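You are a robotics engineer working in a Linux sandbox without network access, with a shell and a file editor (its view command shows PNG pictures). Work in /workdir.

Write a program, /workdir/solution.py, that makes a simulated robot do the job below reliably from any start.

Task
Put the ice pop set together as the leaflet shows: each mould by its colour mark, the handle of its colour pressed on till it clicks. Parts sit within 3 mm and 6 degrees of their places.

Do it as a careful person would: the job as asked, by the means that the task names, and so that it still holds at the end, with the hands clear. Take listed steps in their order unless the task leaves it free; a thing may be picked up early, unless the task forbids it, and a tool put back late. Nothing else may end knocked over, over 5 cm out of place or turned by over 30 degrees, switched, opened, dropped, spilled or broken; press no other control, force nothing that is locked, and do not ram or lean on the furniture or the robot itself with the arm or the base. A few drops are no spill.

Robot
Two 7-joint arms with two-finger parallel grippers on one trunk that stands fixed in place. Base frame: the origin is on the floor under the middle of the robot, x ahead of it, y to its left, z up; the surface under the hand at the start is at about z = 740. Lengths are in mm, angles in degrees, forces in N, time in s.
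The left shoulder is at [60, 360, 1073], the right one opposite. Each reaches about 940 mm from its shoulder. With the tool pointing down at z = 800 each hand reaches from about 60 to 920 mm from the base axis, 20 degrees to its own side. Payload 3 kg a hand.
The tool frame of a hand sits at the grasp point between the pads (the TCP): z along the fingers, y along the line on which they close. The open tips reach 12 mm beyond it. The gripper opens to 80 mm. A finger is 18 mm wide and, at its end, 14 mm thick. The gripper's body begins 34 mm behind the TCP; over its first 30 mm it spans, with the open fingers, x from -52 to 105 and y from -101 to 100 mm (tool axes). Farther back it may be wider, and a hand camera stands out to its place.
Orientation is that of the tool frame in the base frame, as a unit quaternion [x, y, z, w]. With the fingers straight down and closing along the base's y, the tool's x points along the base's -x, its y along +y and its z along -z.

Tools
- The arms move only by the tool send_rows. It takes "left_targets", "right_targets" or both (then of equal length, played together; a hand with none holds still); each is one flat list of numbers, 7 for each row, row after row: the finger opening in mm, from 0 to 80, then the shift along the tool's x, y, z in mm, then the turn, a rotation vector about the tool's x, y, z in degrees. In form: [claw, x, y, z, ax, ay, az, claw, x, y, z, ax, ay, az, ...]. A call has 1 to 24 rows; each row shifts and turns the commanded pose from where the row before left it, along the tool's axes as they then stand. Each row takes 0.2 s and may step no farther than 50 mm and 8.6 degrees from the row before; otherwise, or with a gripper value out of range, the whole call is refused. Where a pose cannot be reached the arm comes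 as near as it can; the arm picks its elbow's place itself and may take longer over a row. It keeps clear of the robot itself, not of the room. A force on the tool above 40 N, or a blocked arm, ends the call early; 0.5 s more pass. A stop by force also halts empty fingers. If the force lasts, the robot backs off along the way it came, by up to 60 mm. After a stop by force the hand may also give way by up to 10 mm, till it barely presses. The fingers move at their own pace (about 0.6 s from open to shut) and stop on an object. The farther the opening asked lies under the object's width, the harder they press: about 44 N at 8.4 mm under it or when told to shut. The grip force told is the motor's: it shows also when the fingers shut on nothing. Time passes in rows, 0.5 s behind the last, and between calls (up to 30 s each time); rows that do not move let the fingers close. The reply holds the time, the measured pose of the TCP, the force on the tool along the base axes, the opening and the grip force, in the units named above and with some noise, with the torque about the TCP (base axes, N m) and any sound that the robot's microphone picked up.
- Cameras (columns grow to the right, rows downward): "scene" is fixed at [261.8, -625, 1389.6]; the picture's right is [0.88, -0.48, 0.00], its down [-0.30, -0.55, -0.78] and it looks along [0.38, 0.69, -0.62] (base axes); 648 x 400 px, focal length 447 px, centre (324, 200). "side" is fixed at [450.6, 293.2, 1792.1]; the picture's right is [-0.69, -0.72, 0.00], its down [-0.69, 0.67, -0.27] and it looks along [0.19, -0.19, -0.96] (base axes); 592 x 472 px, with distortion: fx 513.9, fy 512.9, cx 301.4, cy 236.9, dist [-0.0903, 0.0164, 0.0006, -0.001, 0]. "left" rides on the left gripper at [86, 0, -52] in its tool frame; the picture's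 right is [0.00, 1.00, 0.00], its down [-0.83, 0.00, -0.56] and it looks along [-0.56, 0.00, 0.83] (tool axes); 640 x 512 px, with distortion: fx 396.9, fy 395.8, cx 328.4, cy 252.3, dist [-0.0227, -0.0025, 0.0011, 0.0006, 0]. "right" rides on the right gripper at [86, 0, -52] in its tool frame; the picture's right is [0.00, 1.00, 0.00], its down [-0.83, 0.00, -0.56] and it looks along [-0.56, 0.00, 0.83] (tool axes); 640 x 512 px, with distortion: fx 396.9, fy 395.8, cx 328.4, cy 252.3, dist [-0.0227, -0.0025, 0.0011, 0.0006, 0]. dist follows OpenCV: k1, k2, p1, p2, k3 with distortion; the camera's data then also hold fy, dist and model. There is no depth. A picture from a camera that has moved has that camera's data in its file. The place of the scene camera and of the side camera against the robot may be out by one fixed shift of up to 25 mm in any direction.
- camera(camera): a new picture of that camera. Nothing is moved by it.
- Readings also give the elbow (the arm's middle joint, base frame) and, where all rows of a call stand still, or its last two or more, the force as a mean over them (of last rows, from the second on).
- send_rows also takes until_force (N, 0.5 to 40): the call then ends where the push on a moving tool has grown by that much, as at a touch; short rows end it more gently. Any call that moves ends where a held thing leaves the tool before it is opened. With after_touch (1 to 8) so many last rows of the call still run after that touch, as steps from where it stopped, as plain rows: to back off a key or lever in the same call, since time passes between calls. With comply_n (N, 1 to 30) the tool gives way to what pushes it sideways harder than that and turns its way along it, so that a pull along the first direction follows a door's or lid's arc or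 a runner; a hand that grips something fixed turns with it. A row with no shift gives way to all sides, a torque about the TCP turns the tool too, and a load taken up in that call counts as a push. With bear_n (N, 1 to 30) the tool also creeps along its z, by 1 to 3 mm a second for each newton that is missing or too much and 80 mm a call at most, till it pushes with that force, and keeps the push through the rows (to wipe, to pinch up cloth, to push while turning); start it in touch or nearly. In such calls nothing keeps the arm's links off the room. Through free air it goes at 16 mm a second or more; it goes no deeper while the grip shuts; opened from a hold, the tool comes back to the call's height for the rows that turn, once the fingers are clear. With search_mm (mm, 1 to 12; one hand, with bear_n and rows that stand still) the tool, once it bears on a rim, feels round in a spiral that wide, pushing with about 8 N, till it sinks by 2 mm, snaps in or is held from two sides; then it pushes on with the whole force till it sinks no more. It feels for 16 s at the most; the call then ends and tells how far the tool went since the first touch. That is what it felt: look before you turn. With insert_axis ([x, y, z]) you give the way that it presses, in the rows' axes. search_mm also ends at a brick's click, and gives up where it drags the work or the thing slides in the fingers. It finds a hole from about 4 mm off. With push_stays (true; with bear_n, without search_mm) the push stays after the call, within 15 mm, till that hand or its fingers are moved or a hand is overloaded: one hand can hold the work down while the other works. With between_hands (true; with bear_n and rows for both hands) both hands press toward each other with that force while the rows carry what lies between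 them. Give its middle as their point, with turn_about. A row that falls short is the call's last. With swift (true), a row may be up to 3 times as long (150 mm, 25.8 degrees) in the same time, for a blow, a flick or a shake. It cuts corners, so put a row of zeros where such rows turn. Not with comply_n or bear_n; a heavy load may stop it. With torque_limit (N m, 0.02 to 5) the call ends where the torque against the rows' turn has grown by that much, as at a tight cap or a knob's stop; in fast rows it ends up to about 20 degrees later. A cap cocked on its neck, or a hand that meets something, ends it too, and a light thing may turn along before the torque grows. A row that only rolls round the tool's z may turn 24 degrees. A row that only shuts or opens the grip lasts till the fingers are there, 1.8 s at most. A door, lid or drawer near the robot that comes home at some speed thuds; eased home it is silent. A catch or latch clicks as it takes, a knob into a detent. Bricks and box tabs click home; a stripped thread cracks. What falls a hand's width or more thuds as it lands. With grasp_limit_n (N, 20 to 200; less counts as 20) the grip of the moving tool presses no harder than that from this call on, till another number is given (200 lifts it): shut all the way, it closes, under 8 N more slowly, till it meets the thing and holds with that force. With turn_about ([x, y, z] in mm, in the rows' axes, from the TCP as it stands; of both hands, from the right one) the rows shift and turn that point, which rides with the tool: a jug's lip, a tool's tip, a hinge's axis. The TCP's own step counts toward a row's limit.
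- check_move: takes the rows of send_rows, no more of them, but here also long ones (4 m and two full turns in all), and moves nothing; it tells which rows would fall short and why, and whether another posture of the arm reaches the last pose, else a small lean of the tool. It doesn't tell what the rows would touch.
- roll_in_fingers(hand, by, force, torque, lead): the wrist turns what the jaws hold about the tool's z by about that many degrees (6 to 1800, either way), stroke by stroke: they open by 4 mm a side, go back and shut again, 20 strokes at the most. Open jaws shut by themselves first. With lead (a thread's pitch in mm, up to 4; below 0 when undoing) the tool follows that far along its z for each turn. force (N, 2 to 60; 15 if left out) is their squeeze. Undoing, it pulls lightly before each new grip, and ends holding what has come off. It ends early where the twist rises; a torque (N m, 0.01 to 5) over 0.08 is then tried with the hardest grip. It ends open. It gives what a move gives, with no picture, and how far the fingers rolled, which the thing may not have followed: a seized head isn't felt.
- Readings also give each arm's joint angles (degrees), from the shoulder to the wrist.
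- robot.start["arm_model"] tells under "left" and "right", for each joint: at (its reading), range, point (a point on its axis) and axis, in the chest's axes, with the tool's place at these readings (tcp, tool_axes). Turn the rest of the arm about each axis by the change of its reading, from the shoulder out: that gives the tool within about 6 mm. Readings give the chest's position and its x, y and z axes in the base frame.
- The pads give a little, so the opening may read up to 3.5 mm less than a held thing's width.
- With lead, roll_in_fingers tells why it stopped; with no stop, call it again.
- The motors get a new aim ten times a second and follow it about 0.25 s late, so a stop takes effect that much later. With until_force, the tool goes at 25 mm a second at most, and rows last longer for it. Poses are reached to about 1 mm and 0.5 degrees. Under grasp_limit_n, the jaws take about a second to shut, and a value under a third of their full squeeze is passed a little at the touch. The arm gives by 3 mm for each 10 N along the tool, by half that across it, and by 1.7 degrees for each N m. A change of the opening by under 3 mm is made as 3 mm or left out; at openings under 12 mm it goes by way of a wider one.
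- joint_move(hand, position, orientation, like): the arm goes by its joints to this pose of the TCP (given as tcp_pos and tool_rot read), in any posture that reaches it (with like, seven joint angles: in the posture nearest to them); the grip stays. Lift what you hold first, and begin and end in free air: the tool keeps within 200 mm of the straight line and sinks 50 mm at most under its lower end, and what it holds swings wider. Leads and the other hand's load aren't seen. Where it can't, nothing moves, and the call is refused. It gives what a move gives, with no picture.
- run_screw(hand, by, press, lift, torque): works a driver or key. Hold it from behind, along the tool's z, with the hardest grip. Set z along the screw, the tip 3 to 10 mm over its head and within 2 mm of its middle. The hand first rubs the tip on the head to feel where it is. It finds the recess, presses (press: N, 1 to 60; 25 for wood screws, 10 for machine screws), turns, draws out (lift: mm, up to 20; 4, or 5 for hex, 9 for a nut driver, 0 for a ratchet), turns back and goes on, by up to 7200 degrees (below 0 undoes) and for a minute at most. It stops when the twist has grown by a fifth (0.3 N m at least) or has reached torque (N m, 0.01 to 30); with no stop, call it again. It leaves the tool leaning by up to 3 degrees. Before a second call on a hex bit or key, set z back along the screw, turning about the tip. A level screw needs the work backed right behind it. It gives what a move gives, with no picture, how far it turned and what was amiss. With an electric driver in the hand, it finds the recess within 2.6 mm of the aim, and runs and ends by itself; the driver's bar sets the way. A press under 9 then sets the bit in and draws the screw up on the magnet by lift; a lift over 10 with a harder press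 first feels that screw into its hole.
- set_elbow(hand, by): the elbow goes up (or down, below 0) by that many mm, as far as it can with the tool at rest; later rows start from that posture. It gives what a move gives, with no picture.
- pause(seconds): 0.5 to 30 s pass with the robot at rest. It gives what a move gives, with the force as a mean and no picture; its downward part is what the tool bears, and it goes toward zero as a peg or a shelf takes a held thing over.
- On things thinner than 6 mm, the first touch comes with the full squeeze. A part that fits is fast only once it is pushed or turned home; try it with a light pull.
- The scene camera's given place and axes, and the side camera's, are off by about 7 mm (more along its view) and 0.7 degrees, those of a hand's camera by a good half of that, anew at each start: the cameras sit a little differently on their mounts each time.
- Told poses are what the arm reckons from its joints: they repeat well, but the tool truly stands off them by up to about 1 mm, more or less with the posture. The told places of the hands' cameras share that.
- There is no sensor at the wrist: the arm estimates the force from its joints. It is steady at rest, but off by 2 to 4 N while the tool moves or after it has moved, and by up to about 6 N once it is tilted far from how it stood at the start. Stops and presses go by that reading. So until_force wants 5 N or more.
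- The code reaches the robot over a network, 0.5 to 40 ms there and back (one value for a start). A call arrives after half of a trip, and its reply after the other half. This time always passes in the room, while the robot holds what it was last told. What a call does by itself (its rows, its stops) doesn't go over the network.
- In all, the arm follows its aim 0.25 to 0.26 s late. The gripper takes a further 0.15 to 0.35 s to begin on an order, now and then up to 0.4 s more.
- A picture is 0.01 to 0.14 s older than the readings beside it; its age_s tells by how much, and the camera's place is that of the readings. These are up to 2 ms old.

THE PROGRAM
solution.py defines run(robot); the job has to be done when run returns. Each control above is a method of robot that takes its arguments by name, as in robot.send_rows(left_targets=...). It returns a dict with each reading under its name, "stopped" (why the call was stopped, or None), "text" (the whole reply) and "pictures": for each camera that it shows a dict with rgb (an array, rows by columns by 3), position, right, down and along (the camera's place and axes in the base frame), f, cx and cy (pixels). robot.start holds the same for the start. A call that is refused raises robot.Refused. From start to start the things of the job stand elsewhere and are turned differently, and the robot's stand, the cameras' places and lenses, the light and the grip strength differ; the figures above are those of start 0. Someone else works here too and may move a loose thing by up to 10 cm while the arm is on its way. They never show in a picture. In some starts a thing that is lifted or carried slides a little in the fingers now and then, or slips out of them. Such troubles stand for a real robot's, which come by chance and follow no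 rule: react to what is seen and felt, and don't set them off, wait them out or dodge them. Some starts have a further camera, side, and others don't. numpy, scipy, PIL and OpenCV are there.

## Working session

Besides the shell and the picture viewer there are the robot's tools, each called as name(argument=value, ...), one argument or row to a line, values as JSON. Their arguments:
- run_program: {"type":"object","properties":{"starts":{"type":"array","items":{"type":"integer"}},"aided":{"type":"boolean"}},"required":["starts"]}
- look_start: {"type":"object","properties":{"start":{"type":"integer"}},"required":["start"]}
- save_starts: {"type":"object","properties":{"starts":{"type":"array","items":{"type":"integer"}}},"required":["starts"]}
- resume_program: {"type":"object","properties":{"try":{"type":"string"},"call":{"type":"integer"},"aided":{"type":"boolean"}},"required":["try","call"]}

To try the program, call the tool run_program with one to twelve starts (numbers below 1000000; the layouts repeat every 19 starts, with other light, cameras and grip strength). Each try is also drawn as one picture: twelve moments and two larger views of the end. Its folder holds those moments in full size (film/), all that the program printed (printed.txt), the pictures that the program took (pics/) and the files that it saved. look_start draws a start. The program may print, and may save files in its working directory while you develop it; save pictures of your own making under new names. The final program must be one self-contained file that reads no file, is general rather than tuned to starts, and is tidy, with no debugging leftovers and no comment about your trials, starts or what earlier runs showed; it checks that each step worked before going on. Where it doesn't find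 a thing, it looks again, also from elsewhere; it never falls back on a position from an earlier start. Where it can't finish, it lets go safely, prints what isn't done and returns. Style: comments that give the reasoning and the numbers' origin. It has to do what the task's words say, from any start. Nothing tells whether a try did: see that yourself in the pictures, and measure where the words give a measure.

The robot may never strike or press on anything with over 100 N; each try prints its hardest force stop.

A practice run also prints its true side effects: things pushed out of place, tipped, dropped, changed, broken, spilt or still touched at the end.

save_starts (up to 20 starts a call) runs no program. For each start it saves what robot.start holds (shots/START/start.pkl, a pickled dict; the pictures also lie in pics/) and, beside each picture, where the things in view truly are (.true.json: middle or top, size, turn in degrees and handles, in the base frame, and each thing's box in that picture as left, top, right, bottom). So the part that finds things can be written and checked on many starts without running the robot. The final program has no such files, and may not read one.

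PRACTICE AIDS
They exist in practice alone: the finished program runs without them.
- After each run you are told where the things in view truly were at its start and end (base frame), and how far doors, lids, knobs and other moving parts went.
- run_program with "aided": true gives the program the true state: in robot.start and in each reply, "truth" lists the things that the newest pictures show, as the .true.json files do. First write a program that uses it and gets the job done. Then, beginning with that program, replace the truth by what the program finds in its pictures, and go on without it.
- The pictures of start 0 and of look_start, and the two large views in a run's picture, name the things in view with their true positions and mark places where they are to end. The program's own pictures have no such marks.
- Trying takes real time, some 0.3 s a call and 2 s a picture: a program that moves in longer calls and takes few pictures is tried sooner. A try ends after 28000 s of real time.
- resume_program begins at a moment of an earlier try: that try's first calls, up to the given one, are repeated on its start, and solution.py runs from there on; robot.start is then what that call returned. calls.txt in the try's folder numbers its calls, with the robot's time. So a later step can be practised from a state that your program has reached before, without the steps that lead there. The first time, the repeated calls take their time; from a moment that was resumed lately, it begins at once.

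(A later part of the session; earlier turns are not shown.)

View /workdir/my/rights.png

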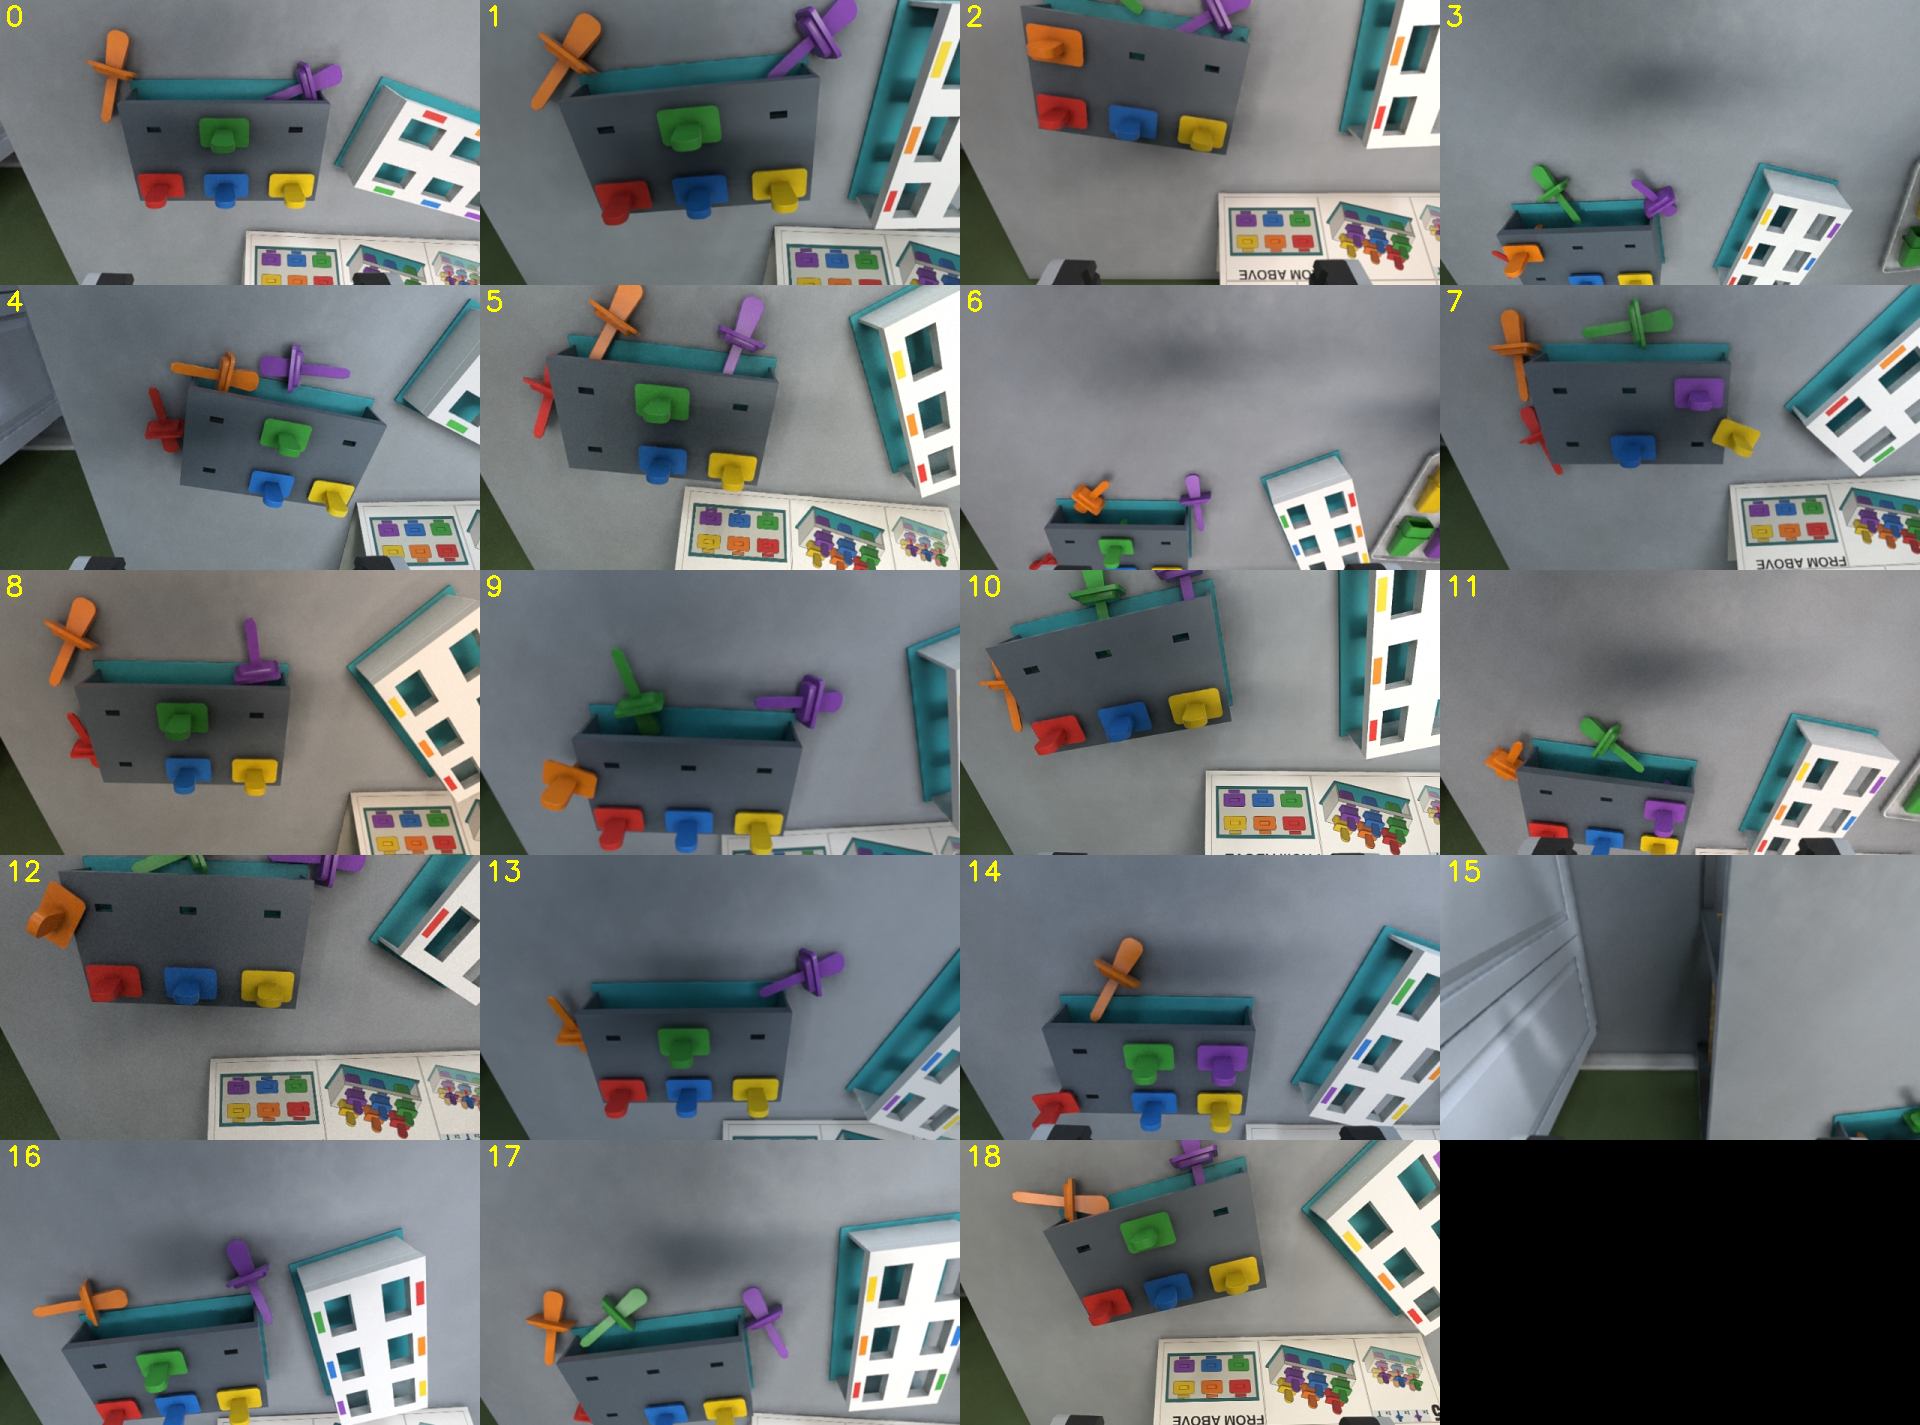

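View /workdir/my/leaf.png

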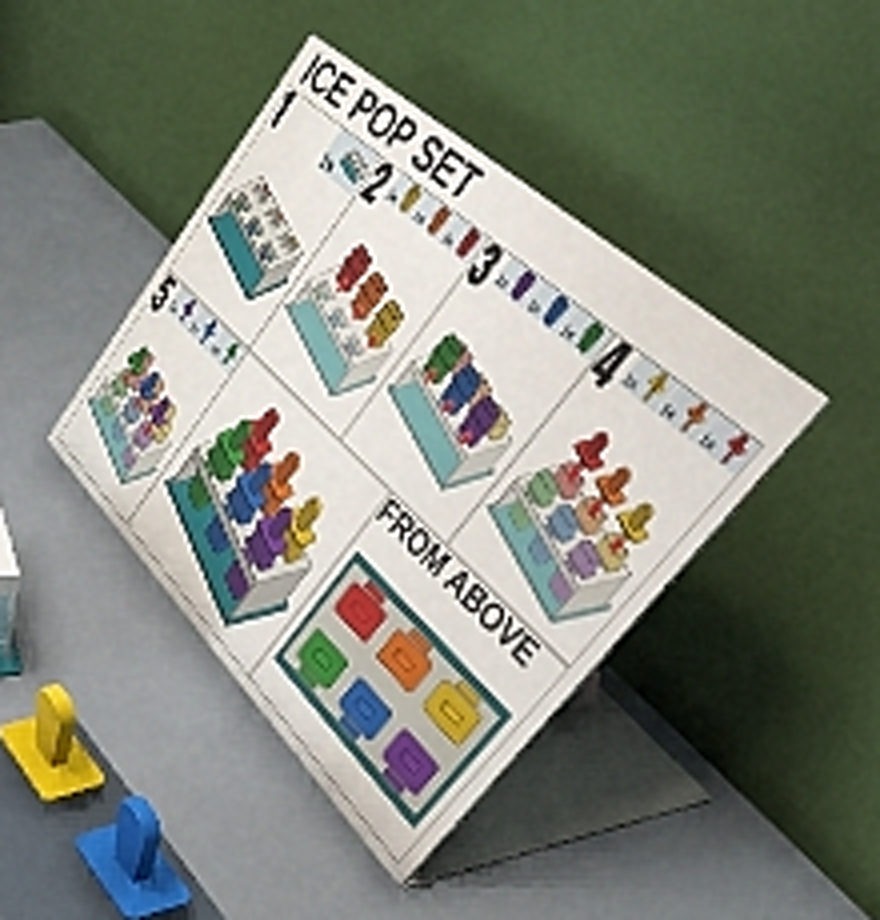

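```bash
cd /workdir; mkdir -p dev; cat > dev/base.py <<'EOF'
import numpy as np, pickle, cv2
from scipy.spatial.transform import Rotation as Rot
def pose(R,p):
    T=np.eye(4);T[:3,:3]=R;T[:3,3]=p;return T
def rv(v): return Rot.from_rotvec(np.radians(v)).as_matrix()
DOWN=np.diag([-1.,1,-1])
class R:
    def __init__(s,robot):
        s.r=robot;s.last=dict(robot.start);s.grip={h:s.last[h+'_gripper_width'] for h in('left','right')};s.n=0;s.log=[]
    def T(s,h): return pose(Rot.from_quat(s.last[h+'_tool_rot']).as_matrix(),s.last[h+'_tcp_pos'])
    def upd(s,o):
        s.last.update(o);return o
    def rows(s,h,T,step=40,ang=7):
        A=s.T(h);d=T[:3,3]-A[:3,3];w=Rot.from_matrix(A[:3,:3].T@T[:3,:3]).as_rotvec()
        n=int(max(1,np.ceil(np.linalg.norm(d)/step),np.ceil(np.degrees(np.linalg.norm(w))/ang)))
        out=[];Rk=A[:3,:3]
        for i in range(n):
            out.append([s.grip[h],*(Rk.T@d/n),*np.degrees(w/n)]);Rk=Rk@Rot.from_rotvec(w/n).as_matrix()
        return out
    def move(s,h,T,step=40,ang=7,**k):
        rows=s.rows(h,T,step,ang)
        for i in range(0,len(rows),24):
            o=s.upd(s.r.send_rows(**{h+'_targets':[float(x) for r in rows[i:i+24] for x in r]},**k))
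            if o['stopped']: print('stopped',o['stopped']);break
        E=np.linalg.inv(T)@s.T(h)
        print(h,'to',T[:3,3].round(0),'err',E[:3,3].round(1),np.degrees(Rot.from_matrix(E[:3,:3]).as_rotvec()).round(1),'q',s.last[h+'_joint angles'],'F',s.last[h+'_contact_force'])
        return o
    def claw(s,h,w,**k):
        s.grip[h]=w
        o=s.upd(s.r.send_rows(**{h+'_targets':[w,0,0,0,0,0,0]},**k));print(h,'claw',w,o[h+'_gripper_width'],o[h+'_finger_force']);return o
    def pic(s,c,tag=''):
        o=s.r.camera(camera=c);p=o['pictures'][c]
        pickle.dump(dict(pic=p,cam=c,read={k:v for k,v in s.last.items() if k not in('pictures',)},truth=o.get('truth')),open(f'v{s.n:02d}_{c}{tag}.pkl','wb'));s.n+=1
        return o
CAMP=np.array([86.,0,-52]);CAMA=np.array([-0.5635,0,0.8262])
def lookat(pt,dist,yaw,pitch):
    # pitch: tool pitch about its y; -34 => camera straight down
    Rm=rv([0,0,yaw])@DOWN@rv([0,pitch,0])
    return pose(Rm,np.array(pt)-Rm@(CAMA*dist+CAMP))
EOF
cat dev/base.py > solution.py; cat >> solution.py <<'EOF'
def run(robot):
    r=R(robot)
    o=r.pic('right'); print(o['text']); print(o.keys()); print(o.get('truth'))
    o=r.move('right',lookat([598,-345,759],230,0,34)); print(o['text'], o['pictures'].keys())
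    r.pic('right')
    r.move('right',lookat([598,-345,759],190,0,10)); r.pic('right')
    r.move('right',lookat([598,-345,759],190,60,0)); r.pic('right')
    r.move('right',lookat([609,-125,763],230,0,20)); r.pic('right')
    r.move('right',lookat([643,-212,830],170,0,-15)); r.pic('right')
    r.move('right',lookat([713,-292,830],170,70,-15)); r.pic('right')
    r.move('right',lookat([680,-212,800],330,0,25)); r.pic('right')
    r.move('right',pose(DOWN,[450,-300,1050]))
    r.move('left',lookat([623,376,758],200,11,34)); r.pic('left')
    r.move('left',lookat([623,376,758],190,11,-5)); r.pic('left')
    r.move('left',lookat([637,298,758],190,90,-5)); r.pic('left')
    r.move('left',lookat([680,387,758],330,0,25)); r.pic('left')
    r.move('left',lookat([696,73,810],250,-17,25)); r.pic('left')
    r.move('left',lookat([696,73,800],250,-17,-10)); r.pic('left')
    r.move('left',lookat([696,73,800],250,-70,0)); r.pic('left')
    r.move('left',lookat([930,30,880],380,0,-25)); r.pic('left')
    # the other gripper
    r.move('left',pose(DOWN,[450,300,1050]))
    r.move('right',pose(DOWN,[480,-100,950]))
    r.move('left',lookat([480,-100,1000],330,-90,-55)); r.pic('left')
    r.move('right',pose(rv([0,0,90])@DOWN,[480,-100,950])); r.pic('left')
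    r.move('right',pose(rv([0,0,-90])@DOWN,[480,-100,950])); r.pic('left')
    r.claw('right',20); r.pic('left'); r.pic('right')
EOF
```

```text
(no output)
```

run_program(
  starts=[0],
  aided=true,
)

```text
start 0: the program ran to its end; ended at 61 s after 44 calls; force stops 0; side effects: none; picture: runs/002_start0/film.png
truly, at the start (base frame, mm): ice pop stand middle [696.0, 73.0, 775.0], turned 73.0 degrees; red ice pop mould middle [623.0, 376.0, 758.0], turned -79.0 degrees; orange ice pop mould middle [720.0, 476.0, 758.0], turned -79.0 degrees; yellow ice pop mould middle [637.0, 298.0, 758.0], turned -79.0 degrees; green ice pop mould middle [749.0, 318.0, 758.0], turned -79.0 degrees; blue ice pop mould middle [608.0, 455.0, 758.0], turned -79.0 degrees; purple ice pop mould middle [735.0, 397.0, 758.0], turned -79.0 degrees; red ice pop handle middle [713.0, -292.0, 803.0], turned -90.0 degrees; orange ice pop handle middle [598.0, -345.0, 759.0], turned -107.0 degrees; yellow ice pop handle middle [713.0, -132.0, 803.0], turned -90.0 degrees; green ice pop handle middle [643.0, -212.0, 803.0], turned -90.0 degrees; blue ice pop handle middle [713.0, -212.0, 803.0], turned -90.0 degrees; purple ice pop handle middle [609.0, -125.0, 763.0], turned -159.0 degrees; handle drainer middle [678.0, -212.0, 773.0], turned -90.0 degrees; mould tray middle [679.0, 387.0, 747.0], turned -79.0 degrees
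truly, at the end (base frame, mm): ice pop stand middle [696.0, 73.0, 775.0], turned 73.0 degrees; orange ice pop mould middle [720.0, 476.0, 758.0], turned -79.0 degrees; yellow ice pop mould middle [637.0, 298.0, 758.0], turned -79.0 degrees; green ice pop mould middle [749.0, 318.0, 758.0], turned -79.0 degrees; blue ice pop mould middle [608.0, 455.0, 758.0], turned -79.0 degrees; purple ice pop mould middle [735.0, 397.0, 758.0], turned -79.0 degrees; red ice pop handle middle [713.0, -292.0, 803.0], turned -90.0 degrees; orange ice pop handle middle [598.0, -345.0, 759.0], turned -107.0 degrees; yellow ice pop handle middle [713.0, -132.0, 803.0], turned -90.0 degrees; green ice pop handle middle [643.0, -212.0, 803.0], turned -90.0 degrees; blue ice pop handle middle [713.0, -212.0, 803.0], turned -90.0 degrees; purple ice pop handle middle [609.0, -125.0, 763.0], turned -159.0 degrees; handle drainer middle [678.0, -212.0, 773.0], turned -90.0 degrees; mould tray middle [679.0, 387.0, 747.0], turned -79.0 degrees

right to [ 587. -363.  864.] err [-0.8  0.1 -0.1] [-0.4  0.  -0.1] q [-7.6, 16.4, 7.0, 131.7, -3.3, 32.5, -58.1] F [0.1, -0.5, -1.0]
right to [ 615. -125.  908.] err [ 0.4 -0.6 -0.1] [ 0.1 -0.1  0.1] q [15.5, 30.8, 6.4, 97.5, 4.0, 70.6, 19.7] F [-0.2, -2.0, -0.3]
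right to [ 611. -212.  913.] err [-0.3  0.3  0.7] [-0.  -0.1 -0.2] q [16.0, 12.8, -1.1, 133.1, -10.5, 19.7, 24.2] F [-0.6, 0.2, -1.2]
right to [ 702. -322.  913.] err [ 0.1  0.5 -0. ] [-0.2 -0.2 -0.2] q [-19.5, 26.7, 21.8, 110.6, 7.5, 39.5, -76.1] F [-2.3, -1.0, 0.2]
right to [ 683. -212. 1042.] err [-0.8 -0.5  0.3] [-0.1 -0.   0.3] q [6.1, 36.4, 8.3, 68.1, 0.9, 100.1, 14.2] F [-1.3, -0.6, -1.5]
right to [ 450. -300. 1050.] err [-0.6  0.8  0.2] [ 0.1 -0.3  0.2] q [2.4, -25.7, 6.2, 148.1, 3.0, 57.2, 6.6] F [-0.9, -0.5, -0.2]
left to [663. 384. 867.] err [0.8 0.6 0.7] [-0.1 -0.   0.2] q [-4.2, 45.0, 0.7, 79.8, 3.7, 89.0, 6.1] F [0.2, 0.8, -0.9]
left to [593. 370. 861.] err [-0.6 -0.4 -0.6] [-0.1 -0.2 -0.1] q [0.4, 16.2, -1.4, 134.3, -1.5, 24.4, 11.5] F [1.2, 0.1, 0.8]
left to [637. 268. 861.] err [-0.4 -0.2  0.3] [-0.2 -0.  -0.2] q [24.9, 25.0, -15.1, 119.2, 2.3, 37.7, 99.4] F [1.1, 0.5, -0.9]
left to [ 683.  387. 1000.] err [-0.3 -0.4  0.2] [ 0.3 -0.2  0.2] q [-0.8, 33.6, -1.9, 78.2, 0.3, 93.2, -2.9] F [0.6, -1.0, -1.4]
left to [711.  68. 973.] err [ 9.8 21.7  4.4] [ 0.3  0.2 -1. ] q [20.4, 67.2, 5.3, 23.6, -2.1, 114.4, 7.2] F [-0.5, -0.6, 0.3]
left to [619.  97. 943.] err [-0.   0.3  0.3] [-0.   0.  -0.4] q [19.1, 16.9, 6.4, 119.4, -6.0, 34.0, 13.1] F [-0.2, -1.3, -0.2]
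left to [677. 125. 955.] err [-0.4  0.3 -0.2] [ 0.  -0.2  0.5] q [8.5, 26.9, 14.1, 99.7, -7.6, 54.3, -44.8] F [-0.5, -0.1, -0.1]
left to [ 703.   30. 1063.] err [ 0.3 -0.4  0.4] [-0.2 -0.1 -0.3] q [29.3, 21.0, -0.6, 98.3, -18.5, 39.9, 41.3] F [0.4, 1.2, 0.4]
left to [ 450.  300. 1050.] err [-0.7  0.4 -0.8] [0.1 0.  0.1] q [17.1, -25.8, -8.1, 147.8, -4.1, 57.7, 11.9] F [0.5, 0.0, -0.3]
right to [ 480. -100.  950.] err [ 1.1  0.  -2. ] [-0.1 -0.1 -0.3] q [10.4, 0.6, 21.5, 137.2, -0.4, 42.0, 31.8] F [-1.6, 0.0, -0.3]
left to [ 480.  138. 1045.] err [ 0.5 -0.5 -0. ] [ 0.  -0.   0.5] q [85.5, -36.4, -67.9, 148.5, 35.5, 33.1, -101.9] F [-0.2, -1.2, 0.1]
right to [ 480. -100.  950.] err [ 0.2 -0.1  0.6] [-0.3  0.  -0. ] q [9.9, 1.2, 21.8, 136.9, -0.4, 42.2, -58.0] F [-1.9, -1.3, 0.3]
right to [ 480. -100.  950.] err [0.2 0.2 0.7] [-0.2  0.4  0.2] q [118.5, 23.9, -87.2, 135.6, 33.3, 47.9, 98.0] F [-2.3, -0.3, -1.5]
right claw 20 19.8 0.1
```

```bash
cd /workdir; ls runs/002_start0 runs/002_start0/pics | tr '\n' ' '; head -c 5000 runs/002_start0/printed.txt; head -20 runs/002_start0/calls.txt | cut -c1-200
```

```text
runs/002_start0: calls.txt film film.png pics printed.txt solution.py v00_right.pkl v01_right.pkl v02_right.pkl v03_right.pkl v04_right.pkl v05_right.pkl v06_right.pkl v07_right.pkl v08_left.pkl v09_left.pkl v10_left.pkl v11_left.pkl v12_left.pkl v13_left.pkl v14_left.pkl v15_left.pkl v16_left.pkl v17_left.pkl v18_left.pkl v19_left.pkl v20_right.pkl  runs/002_start0/pics: 000_left.json 000_left.png 000_right.json 000_right.png 000_scene.json 000_scene.png 000_side.json 000_side.png 001_right.json 001_right.png 003_right.json 003_right.png 005_right.json 005_right.png 008_right.json 008_right.png 010_right.json 010_right.png 012_right.json 012_right.png 015_right.json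 015_right.png 017_right.json 017_right.png 021_left.json 021_left.png 023_left.json 023_left.png 025_left.json 025_left.png 028_left.json 028_left.png 030_left.json 030_left.png 032_left.json 032_left.png 035_left.json 035_left.png 037_left.json 037_left.png 043_left.json 043_left.png 045_left.json 045_left.png 049_left.json 049_left.png 052_left.json 052_left.png 053_right.json 053_right.png taken
dict_keys(['stopped', 'text', 'taken', 'truth', 'pictures'])
[{'name': 'ice pop stand', 'centre': [696.0, 73.0, 775.0], 'size': [236.0, 132.0, 70.0], 'yaw': 73.0, 'tilt': 0, 'foot_top_z': [740.0, 810.0]}, {'name': 'red ice pop mould', 'centre': [623.0, 376.0, 758.0], 'size': [52.0, 32.0, 90.0], 'yaw': -79.0, 'tilt': 84, 'foot_top_z': [738.0, 779.0]}, {'name': 'orange ice pop mould', 'centre': [720.0, 476.0, 758.0], 'size': [52.0, 32.0, 90.0], 'yaw': -79.0, 'tilt': 84, 'foot_top_z': [738.0, 779.0]}, {'name': 'yellow ice pop mould', 'centre': [637.0, 298.0, 758.0], 'size': [52.0, 32.0, 90.0], 'yaw': -79.0, 'tilt': 84, 'foot_top_z': [738.0, 779.0]}, {'name': 'green ice pop mould', 'centre': [749.0, 318.0, 758.0], 'size': [52.0, 32.0, 90.0], 'yaw': -79.0, 'tilt': 84, 'foot_top_z': [738.0, 779.0]}, {'name': 'blue ice pop mould', 'centre': [608.0, 455.0, 758.0], 'size': [52.0, 32.0, 90.0], 'yaw': -79.0, 'tilt': 84, 'foot_top_z': [738.0, 779.0]}, {'name': 'purple ice pop mould', 'centre': [735.0, 397.0, 758.0], 'size': [52.0, 32.0, 90.0], 'yaw': -79.0, 'tilt': 84, 'foot_top_z': [738.0, 779.0]}, {'name': 'red ice pop handle', 'centre': [713.0, -292.0, 803.0], 'size': [52.0, 32.0, 106.0], 'yaw': -90.0, 'tilt': 0, 'foot_top_z': [750.0, 856.0]}, {'name': 'orange ice pop handle', 'centre': [598.0, -345.0, 759.0], 'size': [52.0, 32.0, 106.0], 'yaw': -107.0, 'tilt': 106, 'foot_top_z': [729.0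, 789.0]}, {'name': 'yellow ice pop handle', 'centre': [713.0, -132.0, 803.0], 'size': [52.0, 32.0, 106.0], 'yaw': -90.0, 'tilt': 0, 'foot_top_z': [750.0, 856.0]}, {'name': 'green ice pop handle', 'centre': [643.0, -212.0, 803.0], 'size': [52.0, 32.0, 106.0], 'yaw': -90.0, 'tilt': 0, 'foot_top_z': [750.0, 856.0]}, {'name': 'blue ice pop handle', 'centre': [713.0, -212.0, 803.0], 'size': [52.0, 32.0, 106.0], 'yaw': -90.0, 'tilt': 0, 'foot_top_z': [750.0, 856.0]}, {'name': 'purple ice pop handle', 'centre': [609.0, -125.0, 763.0], 'size': [52.0, 32.0, 106.0], 'yaw': -159.0, 'tilt': 100, 'foot_top_z': [738.0, 789.0]}, {'name': 'handle drainer', 'centre': [678.0, -212.0, 773.0], 'size': [240.0, 150.0, 66.0], 'yaw': -90.0, 'tilt': 0, 'foot_top_z': [740.0, 806.0]}, {'name': 'mould tray', 'centre': [679.0, 387.0, 747.0], 'size': [250.0, 250.0, 14.0], 'yaw': -79.0, 'tilt': 0, 'foot_top_z': [740.0, 754.0]}]
right to [ 639. -345.  898.] err [ 0.4  0.2 -0.5] [-0.1 -0.  -0. ] q [2.1, 38.2, -1.1, 86.6, 1.4, 89.2, 0.6] F [-2.1, -0.5, 0.3]
clock: 1.8
left_tcp_pos: [521.2, 314.8, 1077.9]
left_tool_rot: [0.001, 1.0, 0.0, 0.001]
left_contact_force: [-0.4, 0.6, -0.6]
left_wrist_torque: [-0.06, -0.03, -0.2]
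left_gripper_width: 80.0
left_finger_force: 0.0
left_joint angles: [0.6, -14.7, 4.8, 133.8, 1.4, 60.7, 4.5]
left_elbow: [58.9, 353.0, 1400.0]
right_tcp_pos: [639.0, -344.8, 898.4]
right_tool_rot: [0.0, 0.956, 0.001, -0.292]
right_contact_force: [-2.1, -0.5, 0.3]
right_wrist_torque: [-0.17, -0.26, -0.18]
right_gripper_width: 80.0
right_finger_force: 0.2
right_joint angles: [2.1, 38.2, -1.1, 86.6, 1.4, 89.2, 0.6]
right_elbow: [320.0, -352.1, 1270.0]
right joints allow a turn about the tool's z of: [150.0, -240.0]
chest position: [-0.4, 0.3, 1073.0]
chest axes: [[1.0, 0.0, 0.0004], [0.0, 1.0, -0.0002], [-0.0004, 0.0002, 1.0]] dict_keys([])
right to [ 595. -345.  866.] err [ 0.2 -0.7  0.4] [ 0.2 -0.1  0.1] q [2.9, 20.2, -1.4, 122.6, 0.8, 47.0, 1.1] F [-1.5, 0.2, 0.3]
right to [ 587. -363.  864.] err [-0.8  0.1 -0.1] [-0.4  0.  -0.1] q [-7.6, 16.4, 7.0, 131.7, -3.3, 32.5, -58.1] F [0.1, -0.5, -1.0]
right to [ 615. -125.  908.] err [ 0.4 -0.6 -0.1] [ 0.1 -0.1  0.1] q [15.5, 30.8, 6.4, 97.5, 4.0, 70.6, 19.7] F [-0.2, -2.0, -0.3]
right to [ 611. -212.  913.] err [-0.3  0.3  0.7] [-0.  -0.1 -0.2] q [16.0, 12.8, -1.1, 133.1, -10.5, 19.7, 24.2] F [-0.6, 0.2, -1.2]
right to [ 702. -322.  913.] err [ 0.1  0.5 -0. ] [-0.2 -0.2 -0.2] q [-19.5, 26.7, 21.8, 110.6, 7.5, 39.5, -76.1] F [-2.3, -1.0, 0.2]
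right to [ 683. -212. 1042.] err [-0.8 -0.5  0.3] [-0.1 -0.   0.3] q [6.1, 36.4, 8.3, 68.1, 0.9, 100.1, 14.2] F [-1.3, -0.6, -1.5]
right to [ 450. -300. 1050.] err [-0.6  0.8  0.2] [ 0.1 -0.3  0.2] q [2.4, -25.7, 6.2, 148.1, 3.0, 57.2, 6.6] F [-0.9, -0.5, -0.2]
left to [663. 384. 867.] err [0.8 0.6 0.7] [-0.1 -0.   0.2] q [-4.2, 45.0, 0.7, 79.8, 3.7, 89.0, 6.1] F [0.2, 0.8, -0.9]
left to [593. 370. 861.] err [-0.6 -0.4 -0.6] [-0.1 -0.2 -0.1] q [0.4, 16.2, -1.4, 134.3, -1.5, 24.4, 11.5] F [1.2, 0.1, 0.8]
left to [637. 268. 861.] err [-0.4 -0.2  0.3] [-0.2 -0.  -0.2] q [24.9, 25.0, -15.1, 119.2, 2.3, 37.7, 99.4] F [1.1, 0.5, -0.9]
left to [ 683.  387. 1000.] err [-0.3 -0.4  0.2] [ 0.3 -0.2  0.2] q [-0.8, 33.6, -1.9, 78.2, 0.3, 93.2, -2.9] F [0.6, -1.0, -1.4]
left to [711.  68. 973.] err [ 9.8 21.7  4.4] [ 0.3  0.2 -1. ] q [20.4, 67.2, 5.3, 23.6, -2.1, 114.4, 7.2] F [-0.5, -0.6, 0.3]
left to [619.  97. 943.] err [-0.   0.3  0.3] [-0.   0.  -0.4] q [19.1, 16.9, 6.4, 119.4, -6.0, 34.0, 13.1] F [-0.2, -1.3, -0.2]
left to [677. 125. 955.] err [-0.4  0.3 -0.2] [ 0.  -0.2  1 0.1 s camera
2 1.8 s send_rows
3 1.9 s camera
4 3.2 s send_rows
5 3.3 s camera
6 5.6 s send_rows
7 5.7 s camera
8 8.0 s send_rows
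9 8.0 s camera
10 9.6 s send_rows
11 9.6 s camera
12 12.2 s send_rows
13 12.2 s camera
14 15.2 s send_rows
15 15.2 s camera
16 17.1 s send_rows
17 19.3 s send_rows
18 19.4 s camera
19 21.1 s send_rows
20 21.1 s camera
```

```bash
cd /workdir; cat > dev/mont.py <<'EOF'
import sys,cv2,numpy as np
out=sys.argv[1];cols=int(sys.argv[2]);sc=float(sys.argv[3]);ims=[]
for f in sys.argv[4:]:
    im=cv2.imread(f);im=cv2.resize(im,(int(640*sc),int(512*sc)),interpolation=cv2.INTER_AREA if sc<1 else cv2.INTER_CUBIC)
    cv2.putText(im,f.split('/')[-1][:-4],(5,18),0,0.55,(0,255,255),1);ims.append(im)
while len(ims)%cols: ims.append(np.zeros_like(ims[0]))
cv2.imwrite(out,np.vstack([np.hstack(ims[k:k+cols]) for k in range(0,len(ims),cols)]))
EOF
P=runs/002_start0/pics; python3 dev/mont.py my/a.png 3 1 $P/003_right.png $P/005_right.png $P/008_right.png $P/010_right.png $P/012_right.png $P/015_right.png
python3 dev/mont.py my/b.png 3 1 $P/021_left.png $P/023_left.png $P/025_left.png $P/030_left.png $P/032_left.png $P/037_left.png
python3 dev/mont.py my/c.png 3 1 $P/043_left.png $P/045_left.png $P/049_left.png $P/052_left.png $P/053_right.png $P/017_right.png
```

```text
(no output)
```

View /workdir/my/a.png

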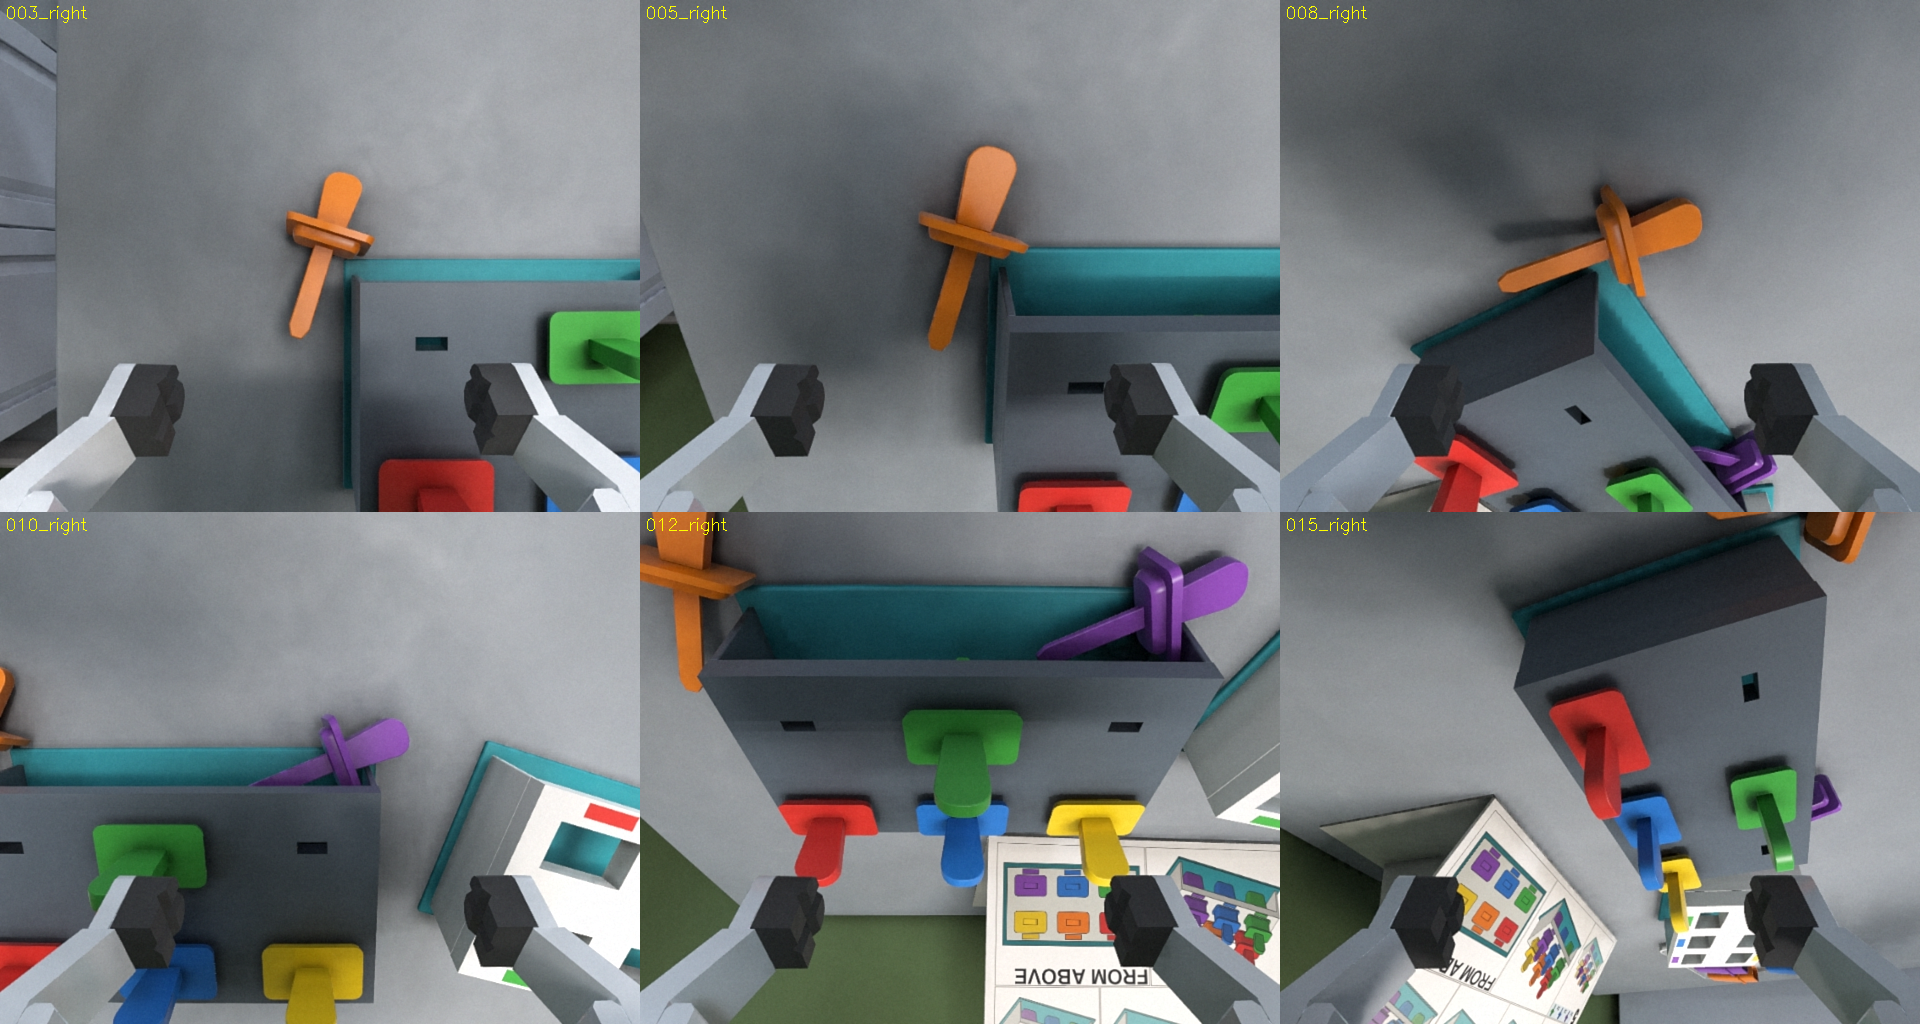

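View /workdir/my/b.png

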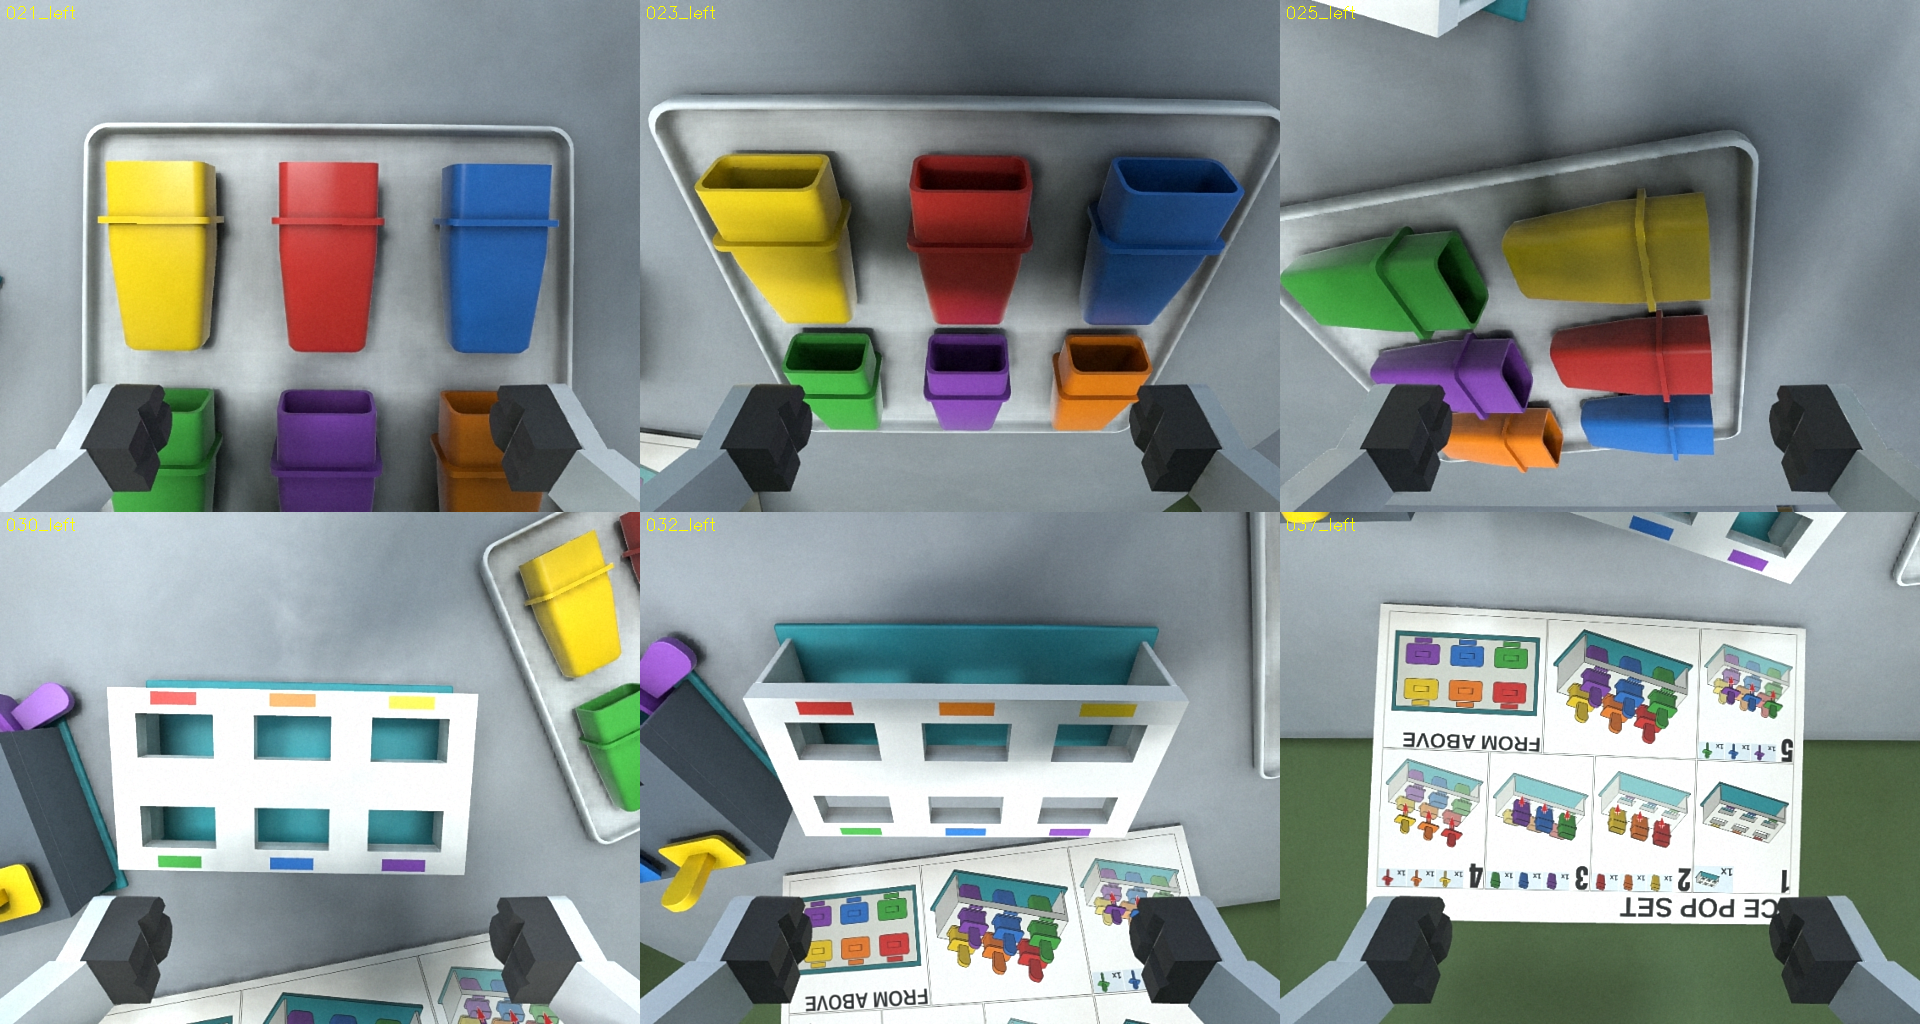

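View /workdir/my/c.png

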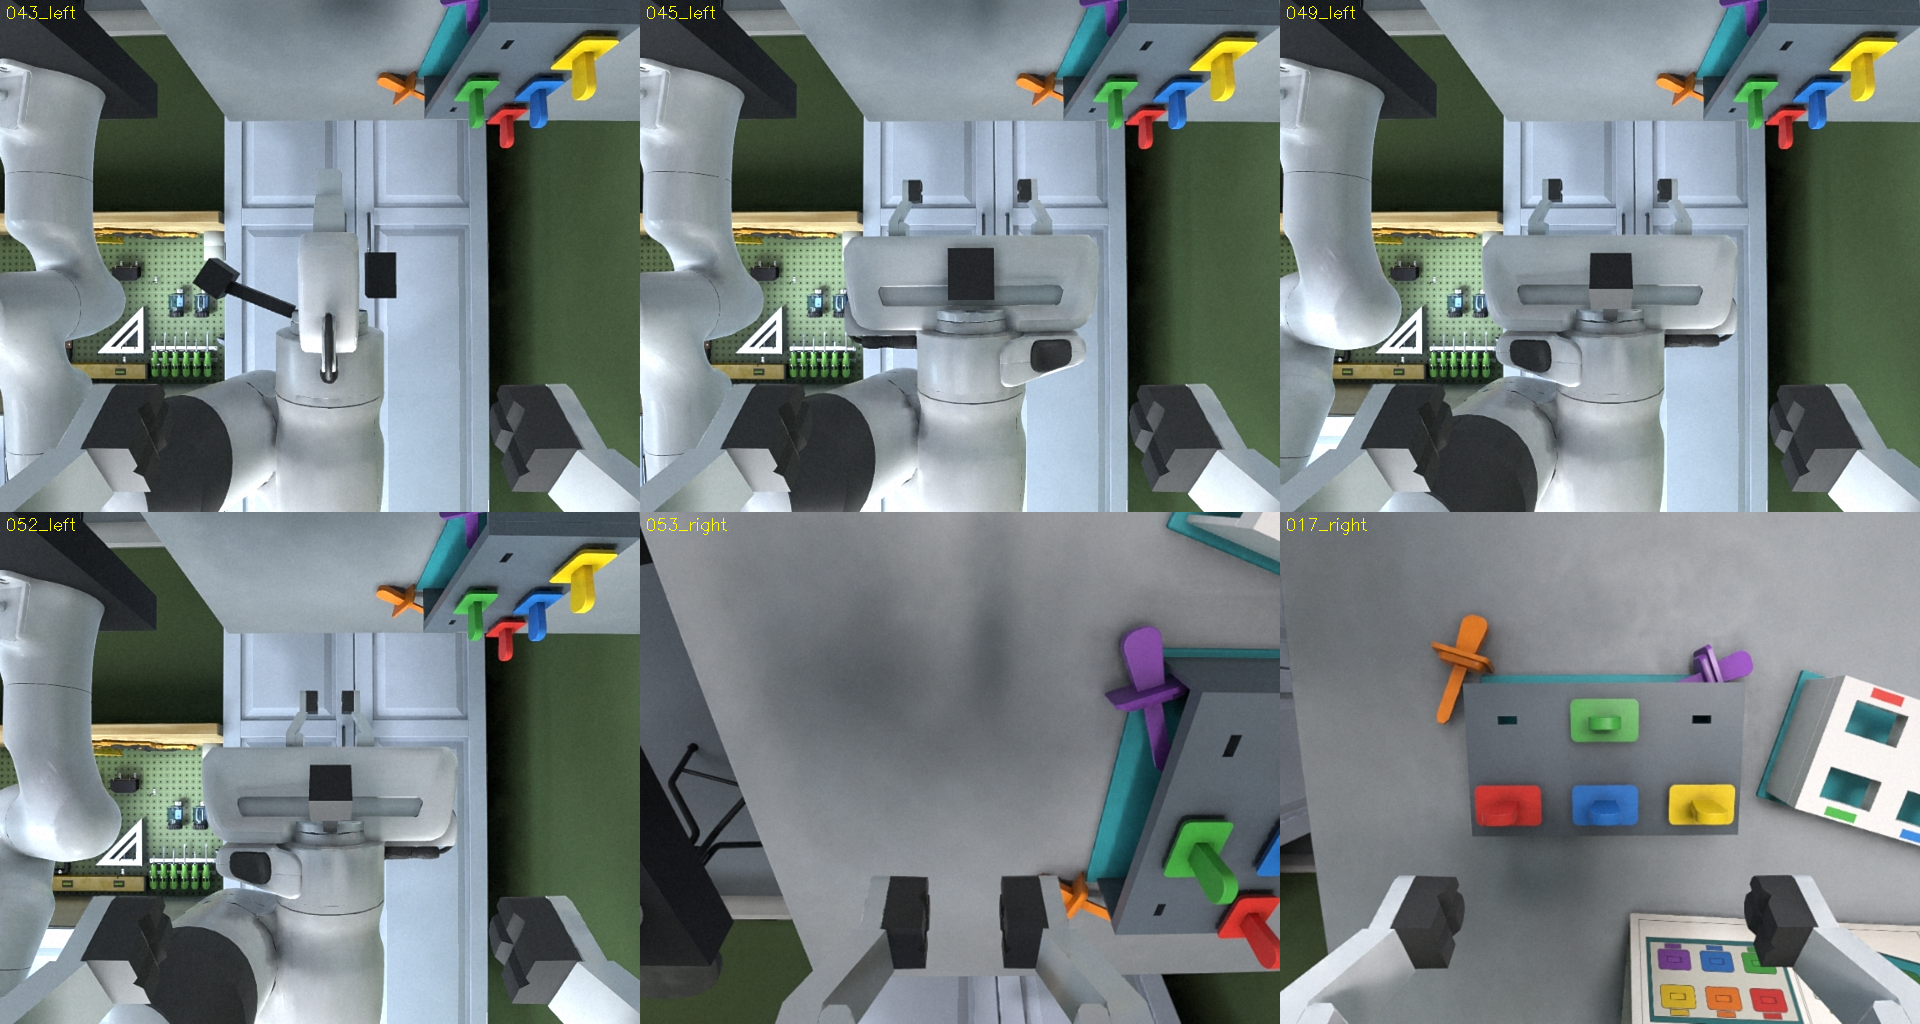

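```bash
cd /workdir; cat > dev/crop.py <<'EOF'
import sys,cv2,numpy as np
def crop(f,x0,y0,w,h,s,grid=20):
    im=cv2.imread(f) if isinstance(f,str) else f
    c=cv2.resize(im[y0:y0+h,x0:x0+w],None,fx=s,fy=s,interpolation=cv2.INTER_CUBIC)
    if grid:
        for x in range(-(-x0//grid)*grid,x0+w,grid):
            X=int((x-x0+.5)*s);cv2.line(c,(X,0),(X,8),(0,255,255));cv2.putText(c,str(x),(X-12,20),0,0.4,(0,255,255))
        for y in range(-(-y0//grid)*grid,y0+h,grid):
            Y=int((y-y0+.5)*s);cv2.line(c,(0,Y),(8,Y),(0,255,255));cv2.putText(c,str(y),(10,Y+4),0,0.4,(0,255,255))
    return c
EOF
python3 -c "
import sys;sys.path.insert(0,'dev')
from crop import *
P='runs/002_start0/pics/'
a=crop(P+'003_right.png',260,160,140,190,4);b=crop(P+'012_right.png',380,10,240,190,4);c=crop(P+'043_left.png',180,160,240,190,4);d=crop(P+'052_left.png',260,160,140,190,4)
cv2.imwrite('my/a.png',np.vstack([np.hstack([a,b]),np.hstack([d,c])]))"
```

```text
(no output)
```

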